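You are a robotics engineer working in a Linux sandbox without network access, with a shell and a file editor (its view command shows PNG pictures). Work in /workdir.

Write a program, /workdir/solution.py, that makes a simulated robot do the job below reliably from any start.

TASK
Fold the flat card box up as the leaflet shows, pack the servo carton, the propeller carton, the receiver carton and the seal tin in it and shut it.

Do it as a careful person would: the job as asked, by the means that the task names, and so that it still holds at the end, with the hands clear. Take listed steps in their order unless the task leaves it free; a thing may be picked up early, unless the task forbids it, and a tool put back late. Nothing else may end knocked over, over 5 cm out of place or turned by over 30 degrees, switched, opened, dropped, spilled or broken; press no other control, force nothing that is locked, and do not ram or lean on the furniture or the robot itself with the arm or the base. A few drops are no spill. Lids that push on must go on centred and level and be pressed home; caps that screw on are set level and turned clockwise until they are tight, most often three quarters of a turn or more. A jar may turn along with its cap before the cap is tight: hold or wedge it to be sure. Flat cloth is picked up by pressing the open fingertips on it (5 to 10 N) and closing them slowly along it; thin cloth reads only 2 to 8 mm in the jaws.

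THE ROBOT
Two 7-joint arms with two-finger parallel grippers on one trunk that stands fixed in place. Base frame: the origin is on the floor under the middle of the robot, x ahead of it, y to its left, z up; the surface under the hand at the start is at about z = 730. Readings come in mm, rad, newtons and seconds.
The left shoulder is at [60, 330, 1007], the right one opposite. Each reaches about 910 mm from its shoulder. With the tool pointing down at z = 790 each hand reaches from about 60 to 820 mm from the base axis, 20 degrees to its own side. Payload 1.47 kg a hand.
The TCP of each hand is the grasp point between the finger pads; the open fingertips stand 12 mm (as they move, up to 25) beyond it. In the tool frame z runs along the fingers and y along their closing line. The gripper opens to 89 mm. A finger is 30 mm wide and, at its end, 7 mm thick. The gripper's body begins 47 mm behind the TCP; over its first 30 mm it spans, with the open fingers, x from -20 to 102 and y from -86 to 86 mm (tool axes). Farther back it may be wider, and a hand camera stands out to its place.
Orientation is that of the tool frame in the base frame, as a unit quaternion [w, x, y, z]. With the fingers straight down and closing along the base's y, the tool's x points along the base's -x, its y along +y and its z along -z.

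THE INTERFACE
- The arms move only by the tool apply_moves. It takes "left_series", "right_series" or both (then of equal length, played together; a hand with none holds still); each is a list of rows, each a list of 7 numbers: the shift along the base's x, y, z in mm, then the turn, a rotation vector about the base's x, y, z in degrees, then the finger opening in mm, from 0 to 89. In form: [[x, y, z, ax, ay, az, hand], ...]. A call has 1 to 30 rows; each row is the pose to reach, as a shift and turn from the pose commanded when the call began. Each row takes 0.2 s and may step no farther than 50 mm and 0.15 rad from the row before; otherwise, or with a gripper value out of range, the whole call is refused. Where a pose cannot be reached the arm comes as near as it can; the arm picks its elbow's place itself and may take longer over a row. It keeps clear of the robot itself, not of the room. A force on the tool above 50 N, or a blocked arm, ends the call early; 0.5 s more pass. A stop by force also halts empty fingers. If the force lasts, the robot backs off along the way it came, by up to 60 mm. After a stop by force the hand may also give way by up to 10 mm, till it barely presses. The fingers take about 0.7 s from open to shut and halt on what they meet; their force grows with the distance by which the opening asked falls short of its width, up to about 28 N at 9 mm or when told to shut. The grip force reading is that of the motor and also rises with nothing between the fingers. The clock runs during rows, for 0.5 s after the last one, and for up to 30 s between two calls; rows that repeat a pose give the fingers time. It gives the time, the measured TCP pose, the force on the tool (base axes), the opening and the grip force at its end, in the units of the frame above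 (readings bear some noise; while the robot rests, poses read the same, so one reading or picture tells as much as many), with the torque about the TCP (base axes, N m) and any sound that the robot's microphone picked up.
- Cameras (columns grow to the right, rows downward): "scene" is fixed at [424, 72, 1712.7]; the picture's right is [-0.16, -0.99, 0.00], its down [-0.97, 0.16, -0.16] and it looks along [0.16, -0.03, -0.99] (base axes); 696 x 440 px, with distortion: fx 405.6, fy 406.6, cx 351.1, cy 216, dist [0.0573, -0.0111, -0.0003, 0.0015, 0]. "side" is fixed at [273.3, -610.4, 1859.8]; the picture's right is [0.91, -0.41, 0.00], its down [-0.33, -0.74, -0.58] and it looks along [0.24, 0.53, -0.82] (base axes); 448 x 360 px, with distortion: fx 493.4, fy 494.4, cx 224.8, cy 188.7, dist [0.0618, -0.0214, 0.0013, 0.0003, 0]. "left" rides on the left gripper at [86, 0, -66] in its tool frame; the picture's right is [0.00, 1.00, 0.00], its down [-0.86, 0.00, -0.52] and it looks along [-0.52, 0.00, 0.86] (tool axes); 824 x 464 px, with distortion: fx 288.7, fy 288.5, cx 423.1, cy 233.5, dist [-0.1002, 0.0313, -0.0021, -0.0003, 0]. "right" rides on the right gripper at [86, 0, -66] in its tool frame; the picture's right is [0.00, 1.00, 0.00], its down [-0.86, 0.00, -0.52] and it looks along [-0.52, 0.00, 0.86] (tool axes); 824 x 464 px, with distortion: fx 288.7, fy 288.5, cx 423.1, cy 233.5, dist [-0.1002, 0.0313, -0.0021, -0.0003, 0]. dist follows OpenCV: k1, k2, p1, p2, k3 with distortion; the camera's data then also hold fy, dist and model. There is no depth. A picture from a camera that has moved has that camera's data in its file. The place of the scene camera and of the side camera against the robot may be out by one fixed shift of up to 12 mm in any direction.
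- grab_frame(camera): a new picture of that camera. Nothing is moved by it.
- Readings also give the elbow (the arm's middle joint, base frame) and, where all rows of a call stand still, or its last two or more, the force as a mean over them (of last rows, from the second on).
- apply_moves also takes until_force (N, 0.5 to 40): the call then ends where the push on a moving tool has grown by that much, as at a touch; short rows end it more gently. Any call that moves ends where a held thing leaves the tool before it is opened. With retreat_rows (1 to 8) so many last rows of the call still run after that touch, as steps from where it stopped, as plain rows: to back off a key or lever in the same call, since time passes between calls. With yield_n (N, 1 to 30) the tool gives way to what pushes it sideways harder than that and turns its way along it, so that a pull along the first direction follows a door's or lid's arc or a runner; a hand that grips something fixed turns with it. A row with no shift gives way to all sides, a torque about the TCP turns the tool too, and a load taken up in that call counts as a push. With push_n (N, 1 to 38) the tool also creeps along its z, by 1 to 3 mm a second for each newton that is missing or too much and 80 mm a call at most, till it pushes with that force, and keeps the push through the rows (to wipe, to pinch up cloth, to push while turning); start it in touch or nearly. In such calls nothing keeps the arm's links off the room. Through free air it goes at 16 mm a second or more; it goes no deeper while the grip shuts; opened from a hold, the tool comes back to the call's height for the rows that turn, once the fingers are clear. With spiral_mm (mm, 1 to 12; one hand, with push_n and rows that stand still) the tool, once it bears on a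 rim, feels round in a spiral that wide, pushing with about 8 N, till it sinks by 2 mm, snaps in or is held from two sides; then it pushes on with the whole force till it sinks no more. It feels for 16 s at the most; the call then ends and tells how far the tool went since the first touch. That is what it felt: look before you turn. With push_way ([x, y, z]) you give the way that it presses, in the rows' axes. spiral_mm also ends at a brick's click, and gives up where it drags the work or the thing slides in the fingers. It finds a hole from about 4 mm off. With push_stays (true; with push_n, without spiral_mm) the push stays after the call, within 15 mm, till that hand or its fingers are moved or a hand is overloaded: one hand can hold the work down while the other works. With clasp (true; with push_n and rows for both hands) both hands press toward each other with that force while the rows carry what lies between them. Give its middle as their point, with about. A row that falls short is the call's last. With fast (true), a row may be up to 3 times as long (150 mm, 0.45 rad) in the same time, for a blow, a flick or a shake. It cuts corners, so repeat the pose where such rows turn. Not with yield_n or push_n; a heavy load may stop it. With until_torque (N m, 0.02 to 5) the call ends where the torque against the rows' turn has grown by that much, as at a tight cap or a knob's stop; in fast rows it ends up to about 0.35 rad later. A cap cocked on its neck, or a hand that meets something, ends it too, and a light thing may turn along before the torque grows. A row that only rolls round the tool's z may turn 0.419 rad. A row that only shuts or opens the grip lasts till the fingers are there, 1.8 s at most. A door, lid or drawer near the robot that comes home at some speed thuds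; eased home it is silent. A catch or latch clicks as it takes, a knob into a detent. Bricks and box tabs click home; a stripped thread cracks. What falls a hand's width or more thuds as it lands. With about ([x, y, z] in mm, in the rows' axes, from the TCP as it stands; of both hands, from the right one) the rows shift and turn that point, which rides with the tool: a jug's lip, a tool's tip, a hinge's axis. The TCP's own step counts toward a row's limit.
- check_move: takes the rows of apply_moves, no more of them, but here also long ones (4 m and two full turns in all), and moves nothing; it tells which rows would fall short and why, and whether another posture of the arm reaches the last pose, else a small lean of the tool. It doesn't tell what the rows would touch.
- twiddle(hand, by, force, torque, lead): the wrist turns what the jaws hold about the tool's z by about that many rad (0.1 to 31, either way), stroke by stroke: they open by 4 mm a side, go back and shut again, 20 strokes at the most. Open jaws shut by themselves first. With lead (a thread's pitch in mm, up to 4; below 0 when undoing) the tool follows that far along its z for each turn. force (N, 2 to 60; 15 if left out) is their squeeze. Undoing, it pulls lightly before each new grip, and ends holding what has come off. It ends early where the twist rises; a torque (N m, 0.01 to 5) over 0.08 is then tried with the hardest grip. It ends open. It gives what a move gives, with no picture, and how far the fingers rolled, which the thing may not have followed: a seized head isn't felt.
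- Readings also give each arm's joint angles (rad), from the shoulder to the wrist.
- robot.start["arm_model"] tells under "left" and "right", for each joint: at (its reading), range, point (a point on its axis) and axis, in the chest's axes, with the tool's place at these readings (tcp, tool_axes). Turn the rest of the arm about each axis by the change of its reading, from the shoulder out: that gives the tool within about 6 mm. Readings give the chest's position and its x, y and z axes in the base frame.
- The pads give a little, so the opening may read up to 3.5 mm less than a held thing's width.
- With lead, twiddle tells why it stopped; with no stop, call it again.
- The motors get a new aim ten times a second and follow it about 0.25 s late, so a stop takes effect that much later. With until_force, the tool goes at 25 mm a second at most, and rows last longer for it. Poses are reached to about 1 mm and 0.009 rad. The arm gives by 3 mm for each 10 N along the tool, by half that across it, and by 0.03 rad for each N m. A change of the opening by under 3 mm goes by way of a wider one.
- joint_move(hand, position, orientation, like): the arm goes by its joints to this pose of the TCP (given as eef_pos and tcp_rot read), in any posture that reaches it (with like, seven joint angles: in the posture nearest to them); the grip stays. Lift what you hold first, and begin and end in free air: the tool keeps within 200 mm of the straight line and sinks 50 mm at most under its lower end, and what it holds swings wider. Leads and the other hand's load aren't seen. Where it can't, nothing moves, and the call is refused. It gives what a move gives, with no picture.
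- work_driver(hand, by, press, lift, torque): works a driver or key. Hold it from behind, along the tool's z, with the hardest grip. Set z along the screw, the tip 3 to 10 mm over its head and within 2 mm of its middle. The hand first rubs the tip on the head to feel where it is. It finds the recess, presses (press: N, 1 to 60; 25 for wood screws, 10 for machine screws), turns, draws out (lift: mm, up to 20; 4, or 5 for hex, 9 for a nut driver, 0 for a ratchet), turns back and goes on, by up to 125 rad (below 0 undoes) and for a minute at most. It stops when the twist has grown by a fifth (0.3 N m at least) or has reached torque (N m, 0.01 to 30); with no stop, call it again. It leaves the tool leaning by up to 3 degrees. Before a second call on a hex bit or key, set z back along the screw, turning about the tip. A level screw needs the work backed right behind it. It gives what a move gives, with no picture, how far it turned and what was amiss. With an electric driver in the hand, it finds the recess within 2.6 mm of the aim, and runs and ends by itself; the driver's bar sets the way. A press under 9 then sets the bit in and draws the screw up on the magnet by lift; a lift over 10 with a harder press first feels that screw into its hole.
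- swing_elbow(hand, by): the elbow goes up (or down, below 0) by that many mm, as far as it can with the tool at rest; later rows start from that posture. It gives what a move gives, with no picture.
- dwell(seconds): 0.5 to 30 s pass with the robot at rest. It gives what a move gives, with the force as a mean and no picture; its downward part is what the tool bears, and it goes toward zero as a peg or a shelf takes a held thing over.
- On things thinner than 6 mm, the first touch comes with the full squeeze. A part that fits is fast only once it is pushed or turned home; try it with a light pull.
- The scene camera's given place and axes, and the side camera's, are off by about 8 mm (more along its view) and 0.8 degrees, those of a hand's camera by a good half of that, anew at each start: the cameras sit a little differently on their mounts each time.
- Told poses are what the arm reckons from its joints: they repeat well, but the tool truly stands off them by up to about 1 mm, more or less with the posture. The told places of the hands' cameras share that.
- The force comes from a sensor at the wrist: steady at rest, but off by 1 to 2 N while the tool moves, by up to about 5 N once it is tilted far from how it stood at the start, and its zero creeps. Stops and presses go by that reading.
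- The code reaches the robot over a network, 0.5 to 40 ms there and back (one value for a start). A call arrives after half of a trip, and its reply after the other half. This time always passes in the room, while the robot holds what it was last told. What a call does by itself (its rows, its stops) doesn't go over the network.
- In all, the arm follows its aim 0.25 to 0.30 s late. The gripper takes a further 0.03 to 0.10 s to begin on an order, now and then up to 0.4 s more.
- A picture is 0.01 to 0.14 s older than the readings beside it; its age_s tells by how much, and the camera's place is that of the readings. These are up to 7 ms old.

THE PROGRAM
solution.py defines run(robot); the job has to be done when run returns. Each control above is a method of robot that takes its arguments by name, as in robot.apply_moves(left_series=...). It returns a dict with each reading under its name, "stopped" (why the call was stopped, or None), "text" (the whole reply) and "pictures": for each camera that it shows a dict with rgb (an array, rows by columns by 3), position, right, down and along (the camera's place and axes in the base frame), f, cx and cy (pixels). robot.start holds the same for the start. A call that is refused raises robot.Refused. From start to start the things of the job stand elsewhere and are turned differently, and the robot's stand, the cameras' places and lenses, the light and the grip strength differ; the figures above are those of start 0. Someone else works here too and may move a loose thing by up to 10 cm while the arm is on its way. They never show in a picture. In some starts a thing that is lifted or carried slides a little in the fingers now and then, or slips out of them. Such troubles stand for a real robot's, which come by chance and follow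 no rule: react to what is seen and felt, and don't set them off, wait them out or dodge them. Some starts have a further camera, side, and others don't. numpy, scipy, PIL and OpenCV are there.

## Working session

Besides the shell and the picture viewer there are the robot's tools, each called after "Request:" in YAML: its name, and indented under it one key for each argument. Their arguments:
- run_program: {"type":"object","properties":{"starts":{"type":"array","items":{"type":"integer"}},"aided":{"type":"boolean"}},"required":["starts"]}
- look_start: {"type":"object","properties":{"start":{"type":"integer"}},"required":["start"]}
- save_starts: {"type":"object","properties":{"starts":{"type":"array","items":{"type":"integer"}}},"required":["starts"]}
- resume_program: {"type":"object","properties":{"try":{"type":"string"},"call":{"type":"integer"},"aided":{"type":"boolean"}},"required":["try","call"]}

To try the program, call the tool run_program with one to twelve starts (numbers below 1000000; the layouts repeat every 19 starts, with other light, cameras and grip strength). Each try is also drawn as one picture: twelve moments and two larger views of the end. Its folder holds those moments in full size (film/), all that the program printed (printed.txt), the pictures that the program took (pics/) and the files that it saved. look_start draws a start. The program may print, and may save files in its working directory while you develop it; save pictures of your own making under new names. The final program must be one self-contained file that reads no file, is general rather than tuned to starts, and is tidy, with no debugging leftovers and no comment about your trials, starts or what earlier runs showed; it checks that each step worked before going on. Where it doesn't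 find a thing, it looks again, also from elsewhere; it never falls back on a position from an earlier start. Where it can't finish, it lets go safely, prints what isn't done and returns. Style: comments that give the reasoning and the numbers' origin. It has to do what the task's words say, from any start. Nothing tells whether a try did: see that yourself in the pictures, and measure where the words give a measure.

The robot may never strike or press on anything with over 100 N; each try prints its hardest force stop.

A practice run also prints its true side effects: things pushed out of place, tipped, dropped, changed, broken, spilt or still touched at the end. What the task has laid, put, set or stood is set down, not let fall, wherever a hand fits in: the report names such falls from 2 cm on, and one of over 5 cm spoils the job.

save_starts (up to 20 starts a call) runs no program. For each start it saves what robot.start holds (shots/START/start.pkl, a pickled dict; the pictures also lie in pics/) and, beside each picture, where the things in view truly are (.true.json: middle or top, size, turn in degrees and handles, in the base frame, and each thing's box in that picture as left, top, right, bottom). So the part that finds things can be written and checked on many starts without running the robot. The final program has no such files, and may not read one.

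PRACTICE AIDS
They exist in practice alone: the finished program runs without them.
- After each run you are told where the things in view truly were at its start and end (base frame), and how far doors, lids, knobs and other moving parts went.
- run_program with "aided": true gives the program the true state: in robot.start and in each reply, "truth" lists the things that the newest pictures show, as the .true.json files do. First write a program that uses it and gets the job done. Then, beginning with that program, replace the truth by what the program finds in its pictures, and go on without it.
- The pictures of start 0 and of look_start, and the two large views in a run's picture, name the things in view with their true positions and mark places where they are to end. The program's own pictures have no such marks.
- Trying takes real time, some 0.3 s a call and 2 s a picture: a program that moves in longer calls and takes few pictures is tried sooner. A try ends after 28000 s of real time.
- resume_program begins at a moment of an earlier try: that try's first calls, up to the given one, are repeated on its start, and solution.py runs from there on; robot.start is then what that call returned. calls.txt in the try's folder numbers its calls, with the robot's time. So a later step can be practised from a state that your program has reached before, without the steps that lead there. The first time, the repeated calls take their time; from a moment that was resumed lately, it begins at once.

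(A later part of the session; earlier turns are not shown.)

```bash
cd /workdir; head -22 runs/025_start0/printed.txt | cut -c1-150; sed -n '193,215p' runs/025_start0/calls.txt | tr '\n' ';'
```

```text
press [-2.1 -3.7  7.5] [-6.2 -6.8 20.4]
STOP stopped in row 4 (left hand): the held thing left the tool; the commanded pose is now the measured one
over [185.2  56.1  10.8] [0.4 1.6 3.1] [433, 109, 781] 5.0 t40 LW=161 RW=98 BW=40
set [184.4 110.2  29.2] [ 1.1 -1.6 -0.2] [433, 110, 781] 5.0 t40 RW=98 LW=98 BW=40
over [243.1  39.4   7.5] [ 3.1 -1.3  2.7] [433, 109, 781] 6.0 t40 RW=98 FL=170 LW=98 BW=40
set [297.8  39.2  30. ] [ 0.6 -0.4  1.8] [433, 109, 781] 6.0 t40 RW=98 FL=68 BW=40 LW=97
STOP stopped in row 4 (right hand): the held thing left the tool; the commanded pose is now the measured one
pinch [25.1 83.5 73.4] [ 1.  -0.9  1. ] [434, 107, 780] 3.0 t39 BW=39 LW=97
30 [13.3 83.2 64. ] [ 1.1 -1.   0.4] [427, 106, 769] 4.0 t29 BW=39 LW=97 RW=95
20 [ 3.2 83.3 51.9] [ 1.3 -0.3  0.8] [421, 106, 757] 4.0 t19 BW=39 LW=97 RW=95
10 [-4.2 83.4 38.5] [ 0.8 -1.   0.6] [419, 106, 744] 4.0 t9 BW=39 LW=97 RW=95
0 [-8.9 83.7 24.6] [ 0.9 -1.2  5.6] [418, 106, 733] 4.0 t1 BW=39 RW=95 LW=97
down [-37.2  82.9  98.9] [ 0.8 -1.3  0.5] [418, 107, 731] 4.0 t0 RW=95 BW=39 LW=97
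down [418, 107, 731] 4.0 t0 LS=90 LBE=86 RW=95 BW=39 RS=89 RBE=88 LW=97
pinch [-75.3 -34.6  21.4] [ 0.3 -0.2  0.4] [416, 107, 732] 4.0 t0 FL=84 RS=89 LW=97 LS=90 RBE=88 RW=95 BW=39 LBE=86
(40, 0) [236.3  34.  103.1] [ 1.1 -1.2  0.7] [416, 107, 732] 4.0 t0 FL=84 RS=89 LW=97 RW=95 LS=90 RBE=88 BW=40 LBE=86
(60, 5) [173.8  34.2 150.5] [ 0.9 -0.9  0.7] [415, 107, 732] 4.0 t0 FL=84 RS=89 LID=2 LW=97 RW=95 LS=90 RBE=88 BW=62 LBE=88
(80, 10) [ 97.4  34.3 169.9] [ 1.2 -1.   0.6] [415, 107, 732] 4.0 t0 FL=84 LID=5 RS=89 LW=97 RW=95 LS=90 RBE=89 BW=83 LBE=89
(88, 20) [ 51.   34.4 162.9] [ 1.9 -0.8  0.7] [416, 107, 732] 4.0 t0 FL=84 LID=16 LW=97 RS=89 RW=95 LS=90 RBE=90 BW=90 LBE=90
(88, 32) [ 25.9  34.2 152.9] [ 2.1 -0.9  0.6] [416, 107, 732] 5.0 t1 FL=84 LID=28 LW=97 RS=89 RW=95 LS=90 RBE=90 BW=90 LBE=90
open [-75.  -34.3  20.4] [ 0.  -0.2  0.2] [410, 107, 731] 6.0 t0 FL=84 LID=26 LW=97 RS=89 RW=95 LS=90 RBE=90 BW=90 LBE=90
gone [ 25.8  34.2 152.9] [ 0.8 -1.   0.4] [271, 28, 730] 31.0 t2 FL=84 RS=89 LID=10 RBE=89 LW=97 RW=95 BW=45 LS=90
193 565.8 s apply_moves;194 567.3 s apply_moves;195 569.1 s apply_moves;196 570.9 s apply_moves;197 572.7 s apply_moves;198 574.5 s apply_moves;199 576.9 s apply_moves;200 577.9 s apply_moves;201 582.5 s apply_moves;202 584.1 s apply_moves;203 585.5 s apply_moves;204 588.4 s apply_moves;205 591.4 s apply_moves;206 593.6 s apply_moves;207 595.4 s apply_moves;208 596.8 s apply_moves;209 599.5 s apply_moves;210 601.7 s apply_moves;211 603.7 s apply_moves;212 605.7 s apply_moves;213 605.7 s grab_frame;214 607.0 s apply_moves;215 609.2 s apply_moves;
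```

```bash
cd /workdir; ls; wc -l *.py; cat lib1.py hlp.py
```

```text
e_sides.py
exp.py
f_front.py
f_lid.py
f_sides.py
g.py
geo.py
hlp.py
kin0.py
lay.py
lib0.py
lib1.py
mont.py
pics
runs
shots
solution.py
start0
vis0.py
   46 e_sides.py
   14 exp.py
   47 f_front.py
   73 f_lid.py
   35 f_sides.py
   11 g.py
   19 geo.py
   38 hlp.py
   29 kin0.py
   17 lay.py
   54 lib0.py
  114 lib1.py
   15 mont.py
  239 solution.py
   27 vis0.py
  778 total
import numpy as np
from scipy.spatial.transform import Rotation as Rot
def rodr(a,t):
    K=np.array([[0,-a[2],a[1]],[a[2],0,-a[0]],[-a[1],a[0],0]]); return np.eye(3)+np.sin(t)*K+(1-np.cos(t))*K@K
class Chain:
    def __init__(s,start,h):
        m=start['arm_model'][h]; c=np.array(start['chest position'])
        s.at=np.array(m['at']); s.lo,s.hi=np.array(m['range']).T
        s.pt=np.array(m['point'])+c; s.ax=np.array(m['axis']); s.ax/=np.linalg.norm(s.ax,axis=1)[:,None]
        s.tcp=np.array(m['tcp'])+c; s.R=Rot.from_matrix(np.array(m['tool_axes']).T).as_matrix()
    def fk(s,q):
        R=np.eye(3); t=np.zeros(3); P=[];A=[]
        for i in range(7):
            P.append(R@s.pt[i]+t); A.append(R@s.ax[i])
            Q=rodr(s.ax[i],q[i]-s.at[i]); t=t+R@(s.pt[i]-Q@s.pt[i]); R=R@Q
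        return R@s.tcp+t,R@s.R,np.array(P),np.array(A)
    def ik(s,p,R,q,pref=None,it=60):
        q=np.array(q,float)
        for _ in range(it):
            p0,R0,P,A=s.fk(q)
            e=np.r_[(p-p0)/300,Rot.from_matrix(R@R0.T).as_rotvec()]
            J=np.r_[np.cross(A,p0-P).T/300,A.T]
            Ji=J.T@np.linalg.inv(J@J.T+1e-4*np.eye(6))
            d=Ji@e
            if pref is not None: d+=0.3*(np.eye(7)-Ji@J)@(pref-q)
            d*=min(1,0.3/max(abs(d).max(),1e-9))
            q=np.clip(q+d,s.lo+0.02,s.hi-0.02)
            if abs(d).max()<1e-4: break
        return q,np.linalg.norm(e[:3])*300,np.degrees(np.linalg.norm(e[3:]))
import cv2, time
np.set_printoptions(precision=1, suppress=True, linewidth=200, legacy="1.25")
DOWN = np.array([[-1.,0,0],[0,1,0],[0,0,-1]])
def Rx(d): return Rot.from_euler('x',d,degrees=True).as_matrix()
def Ry(d): return Rot.from_euler('y',d,degrees=True).as_matrix()
def Rz(d): return Rot.from_euler('z',d,degrees=True).as_matrix()
def qmat(q): return Rot.from_quat([q[1],q[2],q[3],q[0]]).as_matrix()
def matq(R):
    q=Rot.from_matrix(R).as_quat(); return [float(v) for v in (q[3],q[0],q[1],q[2])]
def V(*a): return np.array(a,float)
class Arms:
    def __init__(s,robot):
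        s.r=robot; s.last=robot.start; s.cmd={}
        s.chain={h:Chain(robot.start,h) for h in ('left','right')} if 'arm_model' in robot.start else None
        for h in ('left','right'):
            s.sync(h, robot.start[h+'_gripper_width'])
    def pose(s,h): return np.array(s.last[h+'_eef_pos'],float), qmat(s.last[h+'_tcp_rot'])
    def force(s,h): return np.array(s.last.get(h+'_mean force',s.last[h+'_contact_force']))
    def sync(s,h,g=None):
        p,R=s.pose(h); s.cmd[h]=(p,R,s.cmd[h][2] if g is None else g)
    def jmove(s,h,p,R,like):
        s.last=s.r.joint_move(hand=h,position=[float(v) for v in p],orientation=matq(R),like=[float(v) for v in like])
        s.cmd[h]=(np.array(p,float),R,s.cmd[h][2])
        print('jmove',h,s.pose(h)[0]-p,s.last[h+'_joint angles'],s.last['stopped'])
    def move(s, step=40, rstep=7.5, hold=0, **kw):
        T={h:kw.pop(h) for h in ('left','right') if h in kw}
        T={h:(v if isinstance(v,list) else [v]) for h,v in T.items()}
        n=len(next(iter(T.values())))
        rows={h:[] for h in T}; cur={h:s.cmd[h] for h in T}
        for i in range(n):
            nx={}; k=1
            for h in T:
                w=T[h][i]; w=tuple(w)+(None,)*(3-len(w))
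                nx[h]=tuple(cur[h][j] if w[j] is None else (np.array(w[j],float) if j<2 else w[j]) for j in range(3))
                rv=Rot.from_matrix(nx[h][1]@cur[h][1].T).as_rotvec()
                k=max(k,int(np.ceil(np.linalg.norm(nx[h][0]-cur[h][0])/step)),int(np.ceil(np.degrees(np.linalg.norm(rv))/rstep)))
            for h in T:
                rv=Rot.from_matrix(nx[h][1]@cur[h][1].T).as_rotvec()
                for j in range(1,k+1):
                    f=j/k
                    rows[h].append((cur[h][0]+f*(nx[h][0]-cur[h][0]),Rot.from_rotvec(rv*f).as_matrix()@cur[h][1],cur[h][2]+f*(nx[h][2]-cur[h][2])))
                cur[h]=nx[h]
        for h in T: rows[h]+= [rows[h][-1]]*hold
        N=len(rows[h])
        for a in range(0,N,30):
            args={}
            for h in T:
                p0,R0,_=s.cmd[h]
                args[h+'_series']=[[*map(float,p-p0),*map(float,np.degrees(Rot.from_matrix(R@R0.T).as_rotvec())),float(np.clip(g,0,89))] for p,R,g in rows[h][a:a+30]]
            s.last=s.r.apply_moves(**args,**kw)
            old=dict(s.cmd)
            for h in T: s.cmd[h]=rows[h][a:a+30][-1]
            if s.last['stopped']:
                'row.s line' and ("as much as was asked" in s.last['stopped'] or print('STOP',s.last['stopped'][:120]))
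                for h in T:
                    if "row's line" in s.last['stopped']:
                        k=int(s.last['stopped'].split()[3])-1
                        L=[old[h]]+rows[h][a:a+30]; p=s.pose(h)[0]; best=None
                        for i in range(max(0,k-3),min(k+1,len(L)-1)):
                            d=L[i+1][0]-L[i][0]; f=np.clip((p-L[i][0])@d/max(d@d,1e-9),0,1); q=L[i][0]+f*d
                            if best is None or np.linalg.norm(q-p)<best[0]: best=(np.linalg.norm(q-p),q,L[i+1][1],L[i+1][2])
                        s.cmd[h]=best[1:]
                    else: s.sync(h)
                break
        for h in T:
            p,R=s.pose(h)
            e=p-s.cmd[h][0]; er=np.degrees(Rot.from_matrix(R@s.cmd[h][1].T).magnitude())
            short=[k for k in s.last if k.startswith(h+' hand out of reach')]
            if short:
                print('  short',h,e,round(er,1),s.last[short[0]]); s.sync(h)
        return s.last

SH={'left side':'LS','right side':'RS','front wall':'FW','back wall':'BW','left back ear':'LBE','left front ear':'LFE','right front ear':'RFE','right back ear':'RBE','wall top':'WT','inner wall':'IW','lid':'LID','lid flap':'FL','left lid wing':'LW','right lid wing':'RW'}
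def hinges(r):
    T=r.get('truth')
    if T is None: return ''
    if isinstance(T,dict): T=T['things']
    o=''
    for t in T:
        n=t['name'].replace('flat card box','').strip()
        if n=='': o+='%s %s t%s '%([int(v) for v in t['centre']],t['yaw']+90,t['tilt'])
        elif n in SH and abs(t['now'])>0.5: o+='%s=%.0f '%(SH[n],t['now'])
    return o

def tipz(w): return 24.4-53.9+np.sqrt(54.7**2-(w/2-9.5)**2)
def tipz(w): return 24.4-53.9+np.sqrt(54.7**2-(w/2-9.5)**2)
def tool(a,lx=0,ly=0): return Rot.from_rotvec(np.radians([-ly,lx,0])).as_matrix()@Rz(a-180)@DOWN
def cs(d): return np.cos(np.radians(d)),np.sin(np.radians(d))
OTHER={'left':'right','right':'left'}; SG={'left':1,'right':-1}
def truth(r):
    T=r.get('truth')
    if isinstance(T,dict): T=T['things']
    return {t['name'].replace('flat card box','').strip():t for t in T}
class X(Arms):
    hide=()
    def frame(s):
        t=truth(s.last)
        if '' not in t or 'back wall' not in t:
            t=truth(s.r.grab_frame(camera='scene'))
        b=t['']; s.c=V(b['centre'][0],b['centre'][1],730); s.psi=(b['yaw']+90+180)%360-180; s.B=Rz(s.psi)
        if b['tilt']>2: s.c=V(*t['back wall']['pivot'][:2],730)-s.B@V(76.5,0,0)
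    def P(s,p,R,g=0,pt=(0,0)):
        R=s.B@R
        return (s.c+s.B@V(*p)-R@V(pt[0],pt[1],tipz(g)-(pt[2] if len(pt)>2 else 0)),R,g)
    def tip(s,h,pt=(0,0)):
        p,R=s.pose(h); return s.B.T@(p+R@V(pt[0],pt[1],tipz(s.cmd[h][2]))-s.c)
    def F(s,h): return s.B.T@s.force(h)
    def say(s,tag,h=None):
        print(tag,*((s.tip(h),s.F(h)) if h else ()),' '.join(x for x in hinges(s.last).split() if x.split('=')[0] not in s.hide), *[v for k,v in s.last.items() if 'sound' in k or 'heard' in k])
    def go(s,h,w,**kw): return s.move(**{h:w},**kw)
    def up(s,h,z=110):
        p,R,g=s.cmd[h]; return (V(p[0],p[1],max(p[2],730+z+tipz(g))),R,g)
    def press(s,h,xy,R,g,pt):
        ax=R[:,2]
        s.go(h,[s.P((*xy,90),R,g,pt),s.P(V(*xy,3)-ax*60,R,g,pt),s.P(V(*xy,3)-ax*5,R,g,pt)],hold=1)
        s.go(h,s.P(V(*xy,3)+ax*7,R,g,pt),step=3,hold=2); f=s.F(h)
        s.go(h,(),hold=3,push_n=25,push_stays=True,push_way=[0,0,-1]); print('press',f,s.F(h))
    def unpress(s,h,d=80):
        s.sync(h); p,R,g=s.cmd[h]
        for k in range(3):
            s.go(h,(p-R[:,2]*d,R,g),step=15)
            if not s.last['stopped']: break
    def ncall(s): return
```

```bash
cd /workdir; cat f_sides.py f_front.py
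```

```text
def side(A,w):
    s=SG[w]; o=OTHER[w]
    Rw=tool(90*s); pt=(-15,0)
    def L(y,z,R=Rw): return A.P((0,s*y,z),R,0,pt)
    A.move(**{w:[A.up(w),L(140,110)],o:[A.up(o),A.P((0,-s*58,110),tool(-90*s,0,-15*s),70,(15,0))]})
    A.go(w,L(140,8),hold=1)
    A.go(w,L(140,-5),until_force=3,step=2); z0=A.tip(w,pt)[2]
    A.go(w,L(140,z0+0.1))
    A.press(o,(0,-s*58),tool(-90*s,0,-15*s),70,(15,0))
    A.go(w,L(128,z0+0.1),step=2,hold=2)
    y0=s*A.tip(w,pt)[1]+0.3; A.say('edge %.1f %.1f'%(z0,y0),w)
    h=y0-48.4
    def arc(th,r): c,n=cs(th); return L(h+r*c,z0+r*n)
    A.go(w,arc(0,39.5),hold=1,step=2)
    A.go(w,[arc(t,39.5) for t in range(3,46,3)],hold=1); A.say('s1',w)
    A.go(w,[L(h+60,40)],step=8)
    A.go(w,[L(h+60,1),L(h+48,1),L(h+45,2)],step=6,hold=1)
    A.go(w,[L(h+48.4*cs(t)[0]-3,48.4*cs(t)[1]-8) for t in range(15,51,5)],hold=1); A.say('s2',w)
    def at(th):
        c,n=cs(th); y=max(48.4*c,36*c)+1.5*n
        return L(h+y,1.5+min(36*n-1.5*c,27 if th<90 else 99))
    A.go(w,[at(t) for t in list(range(50,131,10))+[138]],hold=2); A.say('over',w)
    A.last=A.r.dwell(seconds=25)
    A.go(w,[at(t) for t in range(130,59,-10)]); A.say('set',w)
def ears(A,w,th=80):
    s=SG[w]; S=Rx(-s*(90-th)); R=S@tool(90*s)
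    def at(e,ph,off=0,z=20,r=36):
        c,n=cs(ph); d=V(e*c,-s*n,0); N=V(e*n,s*c,0)
        sup=max(6.5*abs(n)+15*abs(c),12.5*abs(n)+8*abs(c))
        return A.P(V(0,s*84,1.5)+S@(V(e*73.3,0,z)+r*d+(1.5+sup+off)*N),R)
    for e in (1,-1):
        A.go(w,[A.up(w,70),at(e,0,8,70),at(e,0,8)])
        A.go(w,[at(e,p) for p in range(0,151,10)],hold=2); A.say('ear',w)
        A.last=A.r.dwell(seconds=5)
        A.go(w,[at(e,p) for p in range(140,69,-10)]+[at(e,70,3,70)]); A.say('set',w)
def edge(fw,wt,iw,r=44.6):
    p=V(-76.5,1.5)
    for ang,l in ((fw,48.2),(fw+wt,6.7),(fw+wt+iw,r)):
        c,n=cs(ang); p=p+l*V(-c,n)
    return p+1.5*V(-n,-c)
def front1(A,w):
    o=OTHER[w]; s=SG[w]; g=45; hw=g/2+3.25
    # finger A (far side) on the tab, finger B on the plain edge
    def L(x,z,roll=0,yaw=0,lean=0,B=False):
        R=Rz(yaw)@tool(0,-lean,s*roll)
        return A.P((x,-s*(40-2*hw*B),z),R,g,(15,s*hw*(-1 if B else 1)))
    A.go(w,[L(-187,100),L(-187,8)],hold=1)
    A.go(w,L(-187,-1),until_force=3,step=2); z0=A.tip(w)[2]; A.say('table',w)
    A.go(w,L(-187,z0+0.1))
    A.go(w,L(-175,z0+0.1),step=2,hold=2); A.say('edge',w)
    dx=A.tip(w,(15,0))[0]-0.3+179
    def arc(a,push): x,z=edge(a,0.9*a,0.85*a,47.6); return x+dx+push,z+z0
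    A.go(w,L(*arc(0,5.5)),hold=1,step=2); A.say('in',w)
    A.go(w,[L(*arc(a,5.5)) for a in range(1,9)],hold=2); A.say('arc',w)
    x,z=arc(8,5.5)
    A.go(w,L(x,z,15),hold=2,rstep=3); A.say('roll',w)
    xb=A.B.T@(A.cmd[w][0]+A.cmd[w][1]@V(15,-s*hw,tipz(g))-A.c)
    A.go(w,L(x+1,z,15,-s*8),hold=2,rstep=2); A.say('yaw',w)
    for a in range(12,49,6):
        x,z=edge(a,0.8*a,0.7*a)
        A.go(w,L(x+dx+4,z-14,15,-s*8,0,True),hold=2,step=4); A.say('arc %d'%a,w)
    A.go(w,[L(-200,70,15,0,0,True)],step=8,hold=2); A.say('rel',w)
def front2(A,w):
    s=SG[w]
    def I(x,z,tilt,g):  # centre of the leading fingertip's round end
        R=tool(90*s,-tilt); sg=np.sign(R[0,1])
        return A.P((x,0,z),R,g,(0,sg*(g/2+3.25),3.25))
    def cfg(fw,ga,r=36):
        p=V(-76.5,1.5); 
        for ang,l in ((fw,48.2),(fw+ga/2,6.7),(fw+ga,r)):
            c,n=cs(ang); p=p+l*V(-c,n)
        return p+4.75*V(-n,-c)
    A.go(w,[I(-190,100,20,45),I(-190,40,20,45)],hold=1); A.say('pre',w)
    for fw,ga in [(25,16),(45,25),(70,38),(90,50),(90,70),(90,90)]:
        A.go(w,I(*cfg(fw,ga),20,45),step=6,hold=2); A.say((fw,ga),w)
    for ph in range(10,91,10):
        p=cfg(90,90+ph); tilt=np.interp(ph,[0,30,60,90],[20,12,5,0]); g=(p[0]+81.3)/cs(tilt)[0]-6.5
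        A.go(w,I(*p,tilt,g),step=3,hold=3); A.say((ph,round(g,1),A.last[w+'_gripper_width'],A.last[w+'_finger_force']),w)
    p,R,g=A.cmd[w]
    A.last=A.go(w,(p,R,0),hold=4); A.say(('shut',A.last[w+'_gripper_width']),w); print(A.last['text'][:700])
    A.go(w,(p,R,30),hold=4); A.say('open',w)
    A.go(w,A.up(w,120),hold=2); A.say('up',w)
```

```bash
cd /workdir; cat f_lid.py exp.py; cat lay.py vis0.py mont.py
```

```text
def leaning(a,toward,by):
    c,n=cs(toward); return tool(a,by*c,by*n)
def hold(A,h,xy,a,lean=20,g=70): A.press(h,xy,leaning(a,a,lean),g,(15,0))
def over_hold(A,h,xy,a,lean=20,g=70,z=110): return A.P((*xy,z),leaning(a,a,lean),g,(15,0))
def crease(A,w,at,beta,L,a1,a2,top,T=25,slide=(0,0),lean2=10):
    u=V(*cs(beta),0); at=V(*at,0); sg=1 if (a1-beta)%360==0 else -1; pt=(-15*sg,0)
    def H(d,z): return A.P(at+d*u+V(0,0,z),tool(a1),0,pt)
    def D(): return (A.tip(w,pt)-at)@u
    A.go(w,[A.up(w),H(L+8,110),H(L+8,8)],hold=1)
    A.go(w,H(L+8,-5),until_force=3,step=2); z0=A.tip(w,pt)[2]
    A.go(w,H(L+8,z0+0.1))
    A.go(w,H(L-4,z0+0.1),step=2,hold=2)
    h=D()+0.3-L; A.say('edge %.1f %.1f'%(z0,h),w)
    def arc(th,r): c,n=cs(th); return H(h+r*c,z0+r*n)
    r=L-9
    A.go(w,arc(0,r),hold=1,step=2); A.say('in',w)
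    A.go(w,[arc(t,r) for t in range(3,46,3)],hold=1); A.say('s1',w)
    A.go(w,[H(h+L+10,35)],step=8,hold=1); A.say('rel',w)
    A.go(w,[H(h+L+10,1),H(h+L,1),H(h+L-3,2)],step=6,hold=1)
    A.go(w,[H(h+L*cs(t)[0]-3,L*cs(t)[1]-8) for t in range(15,56,5)],hold=1); A.say('s2',w)
    rc=L-10
    def push(th):
        f=np.clip((th-55)/35,0,1); a=a1+f*(a2-a1); c,n=cs(th)
        e,k=np.abs(cs(a-beta)); sup=max(15*e+6.5*k,8*e+12.5*k)
        if th<=90: d=L*c+1.5+sup; z=min(L*n-10,rc)
        else:
            d=rc*c+4.75*n+3.25+np.interp(th,[90,125],[6,0]); z=1.5+rc*n-4.75*c-3.25
        return A.P(at+(h+d)*u+V(0,0,z+z0)+f*V(*slide,0),leaning(a,beta,lean2*np.clip((th-90)/40,0,1)))
    A.go(w,[push(t) for t in list(range(60,top,10))+[top]],hold=2); A.say('over',w)
    A.last=A.r.dwell(seconds=T)
    A.go(w,[push(t) for t in range(top-10,89,-10)]+[A.P(at+(h+30)*u+V(0,0,rc)+V(*slide,0),tool(a2))],hold=1); A.say('set',w)
def tip_tray(A,w,y=-45):
    s=SG[w]
    def at(th,push):
        c,n=cs(th); d=154.5+3.25-push; hh=35
        p=V(76.5-d*c+hh*n,y,1.5+d*n+hh*c)
        R=tool(90*s,-10*c); return A.P(p,R,0,(0,3.25*np.sign(R[0,1]),3.25))
    A.go(w,[A.up(w),at(0,-15)[0:1]+at(0,-15)[1:]][:1]+[A.P((-100,y,110),tool(90*s,-10)),at(0,-15)])
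    A.go(w,at(0,3),step=3,hold=2); A.say('in',w)
    for a in range(0,90,15):
        A.go(w,[at(t,3+min(t/15,2)) for t in range(a+3,a+16,3)],hold=2); A.say(a+15,w)
    A.last=A.r.dwell(seconds=20)
    A.go(w,[at(t,3) for t in range(85,34,-5)]+[at(35,-25)],hold=2); A.say('set',w)
def lower_tray(A,w,th=40):
    s=SG[w]
    def at(t,g,out=0):
        c,n=cs(t); d,hh=85,22
        R=tool(0,t-20); p=V(76.5-d*c+hh*n,s*84,1.5+d*n+hh*c)-out*R[:,2]
        return A.P(p,R,g,(0,0,tipz(g)-tipz(3)))
    A.go(w,[A.up(w,170),at(th,40,90),at(th,40)]); A.go(w,at(th,0),hold=2); A.say('pinch',w)
    for a in (30,20,10,0):
        A.go(w,at(a,0),step=4,hold=1); A.say(a,w)
    A.go(w,at(0,30),hold=2); A.go(w,at(0,30,80)); A.say('down',w)
def shut(A,w,y=35):
    o=OTHER[w]; s=SG[w]
    RH=tool(-90*s,0,-20*s)
    def H(g,out=0): return A.P(V(-73.2,-s*35,24)-out*RH[:,2],RH,g)
    def at(bw,ld,off=0,r=120):
        c,n=cs(bw); h=V(76.5+48.4*c,1.5+48.4*n); t=bw+ld; c,n=cs(t); d=V(c,n); N=V(n,-c)
        if t<=90: e=h+142.8*d; p=V(e[0]+1.5+12.5+off,e[1]-22)
        else: p=h+r*d+(4.75+off)*N+V(3.25+np.interp(t,[90,125],[6,0]),-3.25)
        return A.P((p[0],s*y,p[1]),tool(90*s,0,10*s))
    A.move(**{o:[A.up(o,150),H(30,110),H(30)],w:[A.up(w,190),A.P((250,s*y,190),tool(90*s),0),at(40,0,15)]})
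    A.go(o,H(0),hold=2); A.say('pinch',o)
    for c in [(40,0),(60,5),(80,10),(88,20),(88,32)]:
        A.go(w,at(*c),step=8,hold=2); A.say(c,w)
    A.go(o,H(22),hold=2); A.say('open',o)
    A.go(o,[H(22,40),(H(22,60)[0]+A.B@V(-70,-s*40,0),)],step=15,hold=2); A.say('gone',w)
    for c in [(88,45),(88,55),(88,65),(88,72),(89,78),(90,84),(90,88),(90,90),(90,91.5)]:
        A.go(w,at(*c),step=5,hold=2); A.say(c,w)
        if c[1] in (65,90): A.r.grab_frame(camera=w)
    A.last=A.r.dwell(seconds=5)
    for off in (3,10,30,80): A.go(w,at(90,90,off),step=5,hold=3); A.say(('off',off),w)
def run(robot):
    A=X(robot); A.sync('left',70); A.sync('right',0); A.frame(); A.hide=('LBE','RBE','LFE','RFE','LS','RS','FW','WT','IW'); w='right'
    A.go(w,[A.up(w,90),over_hold(A,w,(170,-150),-90,25,60),over_hold(A,w,(170,-75),-90,25,60)]); 
    hold(A,w,(170,-52),-90,25,60)
    A.unpress('left'); w='left'; say=A.say; A.say=lambda t,h=None: t in ('over','set') and say(t,h)
    A.go(w,[A.up(w,130),A.P((205,170,130),tool(30),0),A.P((205,150,130),tool(-90),0)])
    crease(A,w,(185,79.5),90,39.5,-90,0,168)
    A.go(w,[A.up(w,90),A.P((330,60,110),tool(0),0)])
    crease(A,w,(267.7,-10),0,39.8,0,90,172,slide=(0,50),lean2=0); A.say=say
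    A.go(w,A.up(w,150)); A.unpress('right',110); A.frame()
    A.move(right=A.P((100,-220,150),tool(-90)),left=A.P((100,100,180),tool(0)))
    lower_tray(A,'left'); A.frame(); A.hide=('LFE','RFE','FW','WT','IW'); A.say('down')
    shut(A,'left')
    robot.grab_frame(camera='left');robot.grab_frame(camera='right')
import json,pickle,numpy as np
def layout(s):
    T={}
    for c in ['scene','right','left','side']:
        try: d=json.load(open(f'shots/{s}/pics/000_{c}.true.json'))
        except: continue
        for t in d['things']: T[t['name']]=t
    return T
if __name__=='__main__':
  for s in range(19):
    T=layout(s); b=T['flat card box']; c=np.array(b['centre']); psi=b['yaw']+90; a=np.radians(psi)
    R=np.array([[np.cos(a),-np.sin(a),0],[np.sin(a),np.cos(a),0],[0,0,1]])
    o='%2d c=%s psi=%4.0f '%(s,c.astype(int),psi)
    for x in (-190,-75,0,200,320):
        p=c+R@[x,0,0]; o+='| %d,%d '%(np.hypot(p[0]-60,p[1]-330),np.hypot(p[0]-60,p[1]+330))
    o+=' items '+' '.join('(%d,%d)'%tuple((R.T@(np.array(T[n]['centre'])-c))[:2]) for n in ('servo carton','propeller carton','receiver carton','seal tin') if n in T)
    print(o)
import numpy as np, cv2, json
from PIL import Image
def load(f):
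    p=json.load(open(f.replace('.png','.json'))); p={k:(np.array(v) if isinstance(v,list) else v) for k,v in p.items()}
    p['rgb']=np.array(Image.open(f).convert('RGB')); return p
def project(pic,P):
    d=np.asarray(P,float)-pic['position']; z=d@pic['along']; x=d@pic['right']/z; y=d@pic['down']/z
    k1,k2,p1,p2,k3=pic['dist']; r2=x*x+y*y; k=1+k1*r2+k2*r2*r2+k3*r2**3
    u=x*k+2*p1*x*y+p2*(r2+2*x*x); v=y*k+p1*(r2+2*y*y)+2*p2*x*y
    return np.stack([pic['f']*u+pic['cx'],pic['fy']*v+pic['cy']],-1)
def ortho(pic,c,yaw,xr,yr,z,s):
    xs=np.arange(xr[1],xr[0],-1/s); ys=np.arange(yr[1],yr[0],-1/s)
    X,Y=np.meshgrid(xs,ys,indexing='ij'); a=np.radians(yaw)
    P=np.stack([c[0]+X*np.cos(a)-Y*np.sin(a),c[1]+X*np.sin(a)+Y*np.cos(a),X*0+z],-1)
    uv=project(pic,P).astype(np.float32)
    return cv2.remap(pic['rgb'],uv[...,0],uv[...,1],cv2.INTER_CUBIC)
def ray(pic,u,v):
    K=np.array([[pic['f'],0,pic['cx']],[0,pic['fy'],pic['cy']],[0,0,1]])
    x,y=cv2.undistortPointsIter(np.array([[[u,v]]],float),K,np.array(pic['dist']),None,None,(3,40,1e-9))[0,0]
    d=x*pic['right']+y*pic['down']+pic['along']; return d/np.linalg.norm(d)
def tri(obs):
    A=0;b=0
    for pic,u,v in obs:
        d=ray(pic,u,v); M=np.eye(3)-np.outer(d,d); A=A+M; b=b+M@pic['position']
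    return np.linalg.solve(A,b)
def onz(pic,u,v,z=730):
    d=ray(pic,u,v); return pic['position']+d*(z-pic['position'][2])/d[2]
import sys
from PIL import Image, ImageDraw
# usage: mont.py out cols scale [rot] files...
out=sys.argv[1]; cols=int(sys.argv[2]); sc=float(sys.argv[3]); fs=sys.argv[4:]
ims=[]
for f in fs:
    i=Image.open(f).convert('RGB')
    if ('left' in f or 'right' in f) and 'pics/0' in f or ('_left.png' in f or '_right.png' in f): i=i.rotate(180)
    i=i.resize((int(i.width*sc),int(i.height*sc)),Image.LANCZOS)
    ImageDraw.Draw(i).text((3,3),f.split('/')[-1],fill=(255,0,0))
    ims.append(i)
w=max(i.width for i in ims); h=max(i.height for i in ims)
W=Image.new('RGB',(w*cols,h*((len(ims)+cols-1)//cols)))
for j,i in enumerate(ims): W.paste(i,((j%cols)*w,(j//cols)*h))
W.save(out)
```

```bash
cd /workdir; ls runs; ls runs/025_start0 runs/025_start0/film runs/025_start0/pics | head -70; cat runs/025_start0/printed.txt | cut -c1-250; cat geo.py g.py
```

```text
002_start0
003_start0
004_start0
005_start0
006_start0
007_start0
008_start0
009_start0
010_start0
011_start0
012_start0
013_start0
014_start0
015_start0
016_start0
017_start0
018_start0
019_start0
020_start0
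021_start0
022_start0
023_start0
024_start0
025_start0
runs/025_start0:
calls.txt
film
film.png
pics
printed.txt
solution.py

runs/025_start0/film:
00_429s.png
01_452s.png
02_452s.png
03_498s.png
04_527s.png
05_527s.png
06_555s.png
07_555s.png
08_585s.png
09_617s.png
10_617s.png
11_632s.png

runs/025_start0/pics:
261_left.json
261_left.png
268_left.json
268_left.png
275_left.json
275_left.png
276_right.json
276_right.png
press [-2.1 -3.7  7.5] [-6.2 -6.8 20.4]
STOP stopped in row 4 (left hand): the held thing left the tool; the commanded pose is now the measured one
over [185.2  56.1  10.8] [0.4 1.6 3.1] [433, 109, 781] 5.0 t40 LW=161 RW=98 BW=40
set [184.4 110.2  29.2] [ 1.1 -1.6 -0.2] [433, 110, 781] 5.0 t40 RW=98 LW=98 BW=40
over [243.1  39.4   7.5] [ 3.1 -1.3  2.7] [433, 109, 781] 6.0 t40 RW=98 FL=170 LW=98 BW=40
set [297.8  39.2  30. ] [ 0.6 -0.4  1.8] [433, 109, 781] 6.0 t40 RW=98 FL=68 BW=40 LW=97
STOP stopped in row 4 (right hand): the held thing left the tool; the commanded pose is now the measured one
pinch [25.1 83.5 73.4] [ 1.  -0.9  1. ] [434, 107, 780] 3.0 t39 BW=39 LW=97
30 [13.3 83.2 64. ] [ 1.1 -1.   0.4] [427, 106, 769] 4.0 t29 BW=39 LW=97 RW=95
20 [ 3.2 83.3 51.9] [ 1.3 -0.3  0.8] [421, 106, 757] 4.0 t19 BW=39 LW=97 RW=95
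10 [-4.2 83.4 38.5] [ 0.8 -1.   0.6] [419, 106, 744] 4.0 t9 BW=39 LW=97 RW=95
0 [-8.9 83.7 24.6] [ 0.9 -1.2  5.6] [418, 106, 733] 4.0 t1 BW=39 RW=95 LW=97
down [-37.2  82.9  98.9] [ 0.8 -1.3  0.5] [418, 107, 731] 4.0 t0 RW=95 BW=39 LW=97
down [418, 107, 731] 4.0 t0 LS=90 LBE=86 RW=95 BW=39 RS=89 RBE=88 LW=97
pinch [-75.3 -34.6  21.4] [ 0.3 -0.2  0.4] [416, 107, 732] 4.0 t0 FL=84 RS=89 LW=97 LS=90 RBE=88 RW=95 BW=39 LBE=86
(40, 0) [236.3  34.  103.1] [ 1.1 -1.2  0.7] [416, 107, 732] 4.0 t0 FL=84 RS=89 LW=97 RW=95 LS=90 RBE=88 BW=40 LBE=86
(60, 5) [173.8  34.2 150.5] [ 0.9 -0.9  0.7] [415, 107, 732] 4.0 t0 FL=84 RS=89 LID=2 LW=97 RW=95 LS=90 RBE=88 BW=62 LBE=88
(80, 10) [ 97.4  34.3 169.9] [ 1.2 -1.   0.6] [415, 107, 732] 4.0 t0 FL=84 LID=5 RS=89 LW=97 RW=95 LS=90 RBE=89 BW=83 LBE=89
(88, 20) [ 51.   34.4 162.9] [ 1.9 -0.8  0.7] [416, 107, 732] 4.0 t0 FL=84 LID=16 LW=97 RS=89 RW=95 LS=90 RBE=90 BW=90 LBE=90
(88, 32) [ 25.9  34.2 152.9] [ 2.1 -0.9  0.6] [416, 107, 732] 5.0 t1 FL=84 LID=28 LW=97 RS=89 RW=95 LS=90 RBE=90 BW=90 LBE=90
open [-75.  -34.3  20.4] [ 0.  -0.2  0.2] [410, 107, 731] 6.0 t0 FL=84 LID=26 LW=97 RS=89 RW=95 LS=90 RBE=90 BW=90 LBE=90
gone [ 25.8  34.2 152.9] [ 0.8 -1.   0.4] [271, 28, 730] 31.0 t2 FL=84 RS=89 LID=10 RBE=89 LW=97 RW=95 BW=45 LS=90
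(88, 45) [  4.7  34.5 141.7] [ 4.2 -0.1  6. ] [271, 27, 732] 31.0 t3 FL=94 RS=89 LID=51 RBE=89 LW=97 RW=95 LS=90 BW=17
(88, 55) [ -7.5  32.6 131.5] [ 6.  -2.2 11.5] [272, 30, 730] 33.0 t2 FL=94 RS=89 LID=75 LW=97 RBE=89 RW=95 LS=90 LBE=86
(88, 65) [ -8.6  29.7 130.9] [12.5 -1.9 34.7] [272, 30, 734] 33.0 t2 FL=94 RS=89 LID=77 LW=97 RBE=89 RW=95 LS=90 LBE=86
STOP stopped in row 4 (left hand): the force on the tool passed its limit at 55 N (the readings are from after the stop); the
(88, 72) [ -7.9  30.1 131.5] [ 1.9 -0.2  3.1] [272, 30, 734] 33.0 t2 FL=94 RS=89 LID=76 LW=97 RBE=89 RW=95
STOP stopped in row 9 (left hand): the force on the tool passed its limit at 56 N (the readings are from after the stop); the
(89, 78) [ -5.8  31.2 130.7] [ 2.2 -0.3  2.9] [272, 30, 734] 33.0 t2 FL=94 RS=89 LID=76 LW=97 RBE=89 RW=95
STOP stopped in row 9 (left hand): the force on the tool passed its limit at 58 N (the readings are from after the stop); the
(90, 84) [ -4.6  32.4 128.8] [ 1.9 -0.7  1. ] [260, 19, 737] 35.0 t4 FL=94 RS=89 LID=64 RBE=89 LW=97 RW=95
(90, 88) [-39.5  34.4  56.2] [ 1.1 -1.2  0.6] [215, -49, 747] 43.0 t15 FL=94 LID=36 RBE=88 LW=97 BW=18 LBE=86 RS=89 RW=95 LS=90
(90, 90) [-39.7  34.4  51.7] [ 1.2 -0.9  0.9] [215, -49, 747] 43.0 t15 FL=96 LID=36 RBE=88 LW=97 BW=18 LBE=86 RS=89 RW=95 LS=90
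(90, 91.5) [-39.5  34.8  48.5] [ 1.2 -0.9  0.7] [215, -50, 747] 43.0 t15 FL=98 LID=36 RBE=88 LW=97 BW=18 LBE=86 RS=89 RW=95 LS=90
('off', 3) [-39.7  34.4  54.5] [ 0.9 -1.1  0.7] [215, -50, 747] 43.0 t15 FL=98 LID=36 RBE=88 LW=97 BW=18 LBE=86 RS=89 RW=95 LS=90
('off', 10) [-39.6  34.7  62. ] [ 0.9 -0.9  0.3] [215, -50, 746] 43.0 t14 FL=98 LID=36 RBE=88 LW=97 BW=18 LBE=85 RS=89 RW=95 LS=90
('off', 30) [-39.8  34.5  81.9] [ 1.1 -1.1  0.7] [215, -50, 746] 43.0 t14 FL=98 RBE=88 LID=36 BW=18 LW=97 LBE=85 RW=95 RS=89 LS=90
('off', 80) [-40.1  34.5 131.6] [ 1.  -1.4  0.4] [216, -51, 746] 43.0 t15 FL=98 RBE=88 BW=18 LBE=85 RS=89 LID=36 RW=95 LW=97 LS=90
import json,pickle,numpy as np
from collections import defaultdict
D=defaultdict(list)
for s in range(19):
    T={}
    for c in ['scene','right','left','side']:
        try: d=json.load(open(f'shots/{s}/pics/000_{c}.true.json'))
        except: continue
        for t in d['things']: T[t['name']]=t
    b=T['flat card box']; c=np.array(b['centre']); 
    a=np.radians(b['yaw']+90)
    R=np.array([[np.cos(a),-np.sin(a),0],[np.sin(a),np.cos(a),0],[0,0,1]])
    for n,t in T.items():
        if 'pivot' in t and 'card box' in n:
            D[n].append(np.r_[R.T@(np.array(t['centre'])-c),R.T@(np.array(t['pivot'])-c),R.T@np.array(t['axis']),R.T@(np.array(t.get('handles',[c])[0])-c), t['shut_open']])
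        if n=='flat card box inside': D[n].append(R.T@(np.array(t['top'])-c))
    print(s,[ (n,t.get('centre'),t.get('size'),t.get('yaw')) for n,t in T.items() if 'card box' not in n and 'carton' not in n and 'tin' not in n and 'test' not in n])
np.set_printoptions(precision=1,suppress=True,linewidth=200)
for n,v in D.items(): print(n,len(v),np.mean(v,0))
from vis0 import *
ims=[]
for s in range(19):
    pic=load(f'shots/{s}/pics/000_scene.png')
    im=ortho(pic,(0,0),0,(130,1000),(-350,520),731,0.36).copy()
    for x in range(200,1000,100): im[int((1000-x)*.36),::5]=(255,0,0)
    for y in range(-300,520,100): im[::5,int((520-y)*.36)]=(255,0,0) if y else (0,0,255)
    cv2.putText(im,str(s),(3,20),0,0.7,(255,255,0),2)
    ims.append(im)
ims.append(ims[0]*0)
Image.fromarray(np.vstack([np.hstack(ims[i:i+5]) for i in range(0,20,5)])).save('pics/a.png')
```

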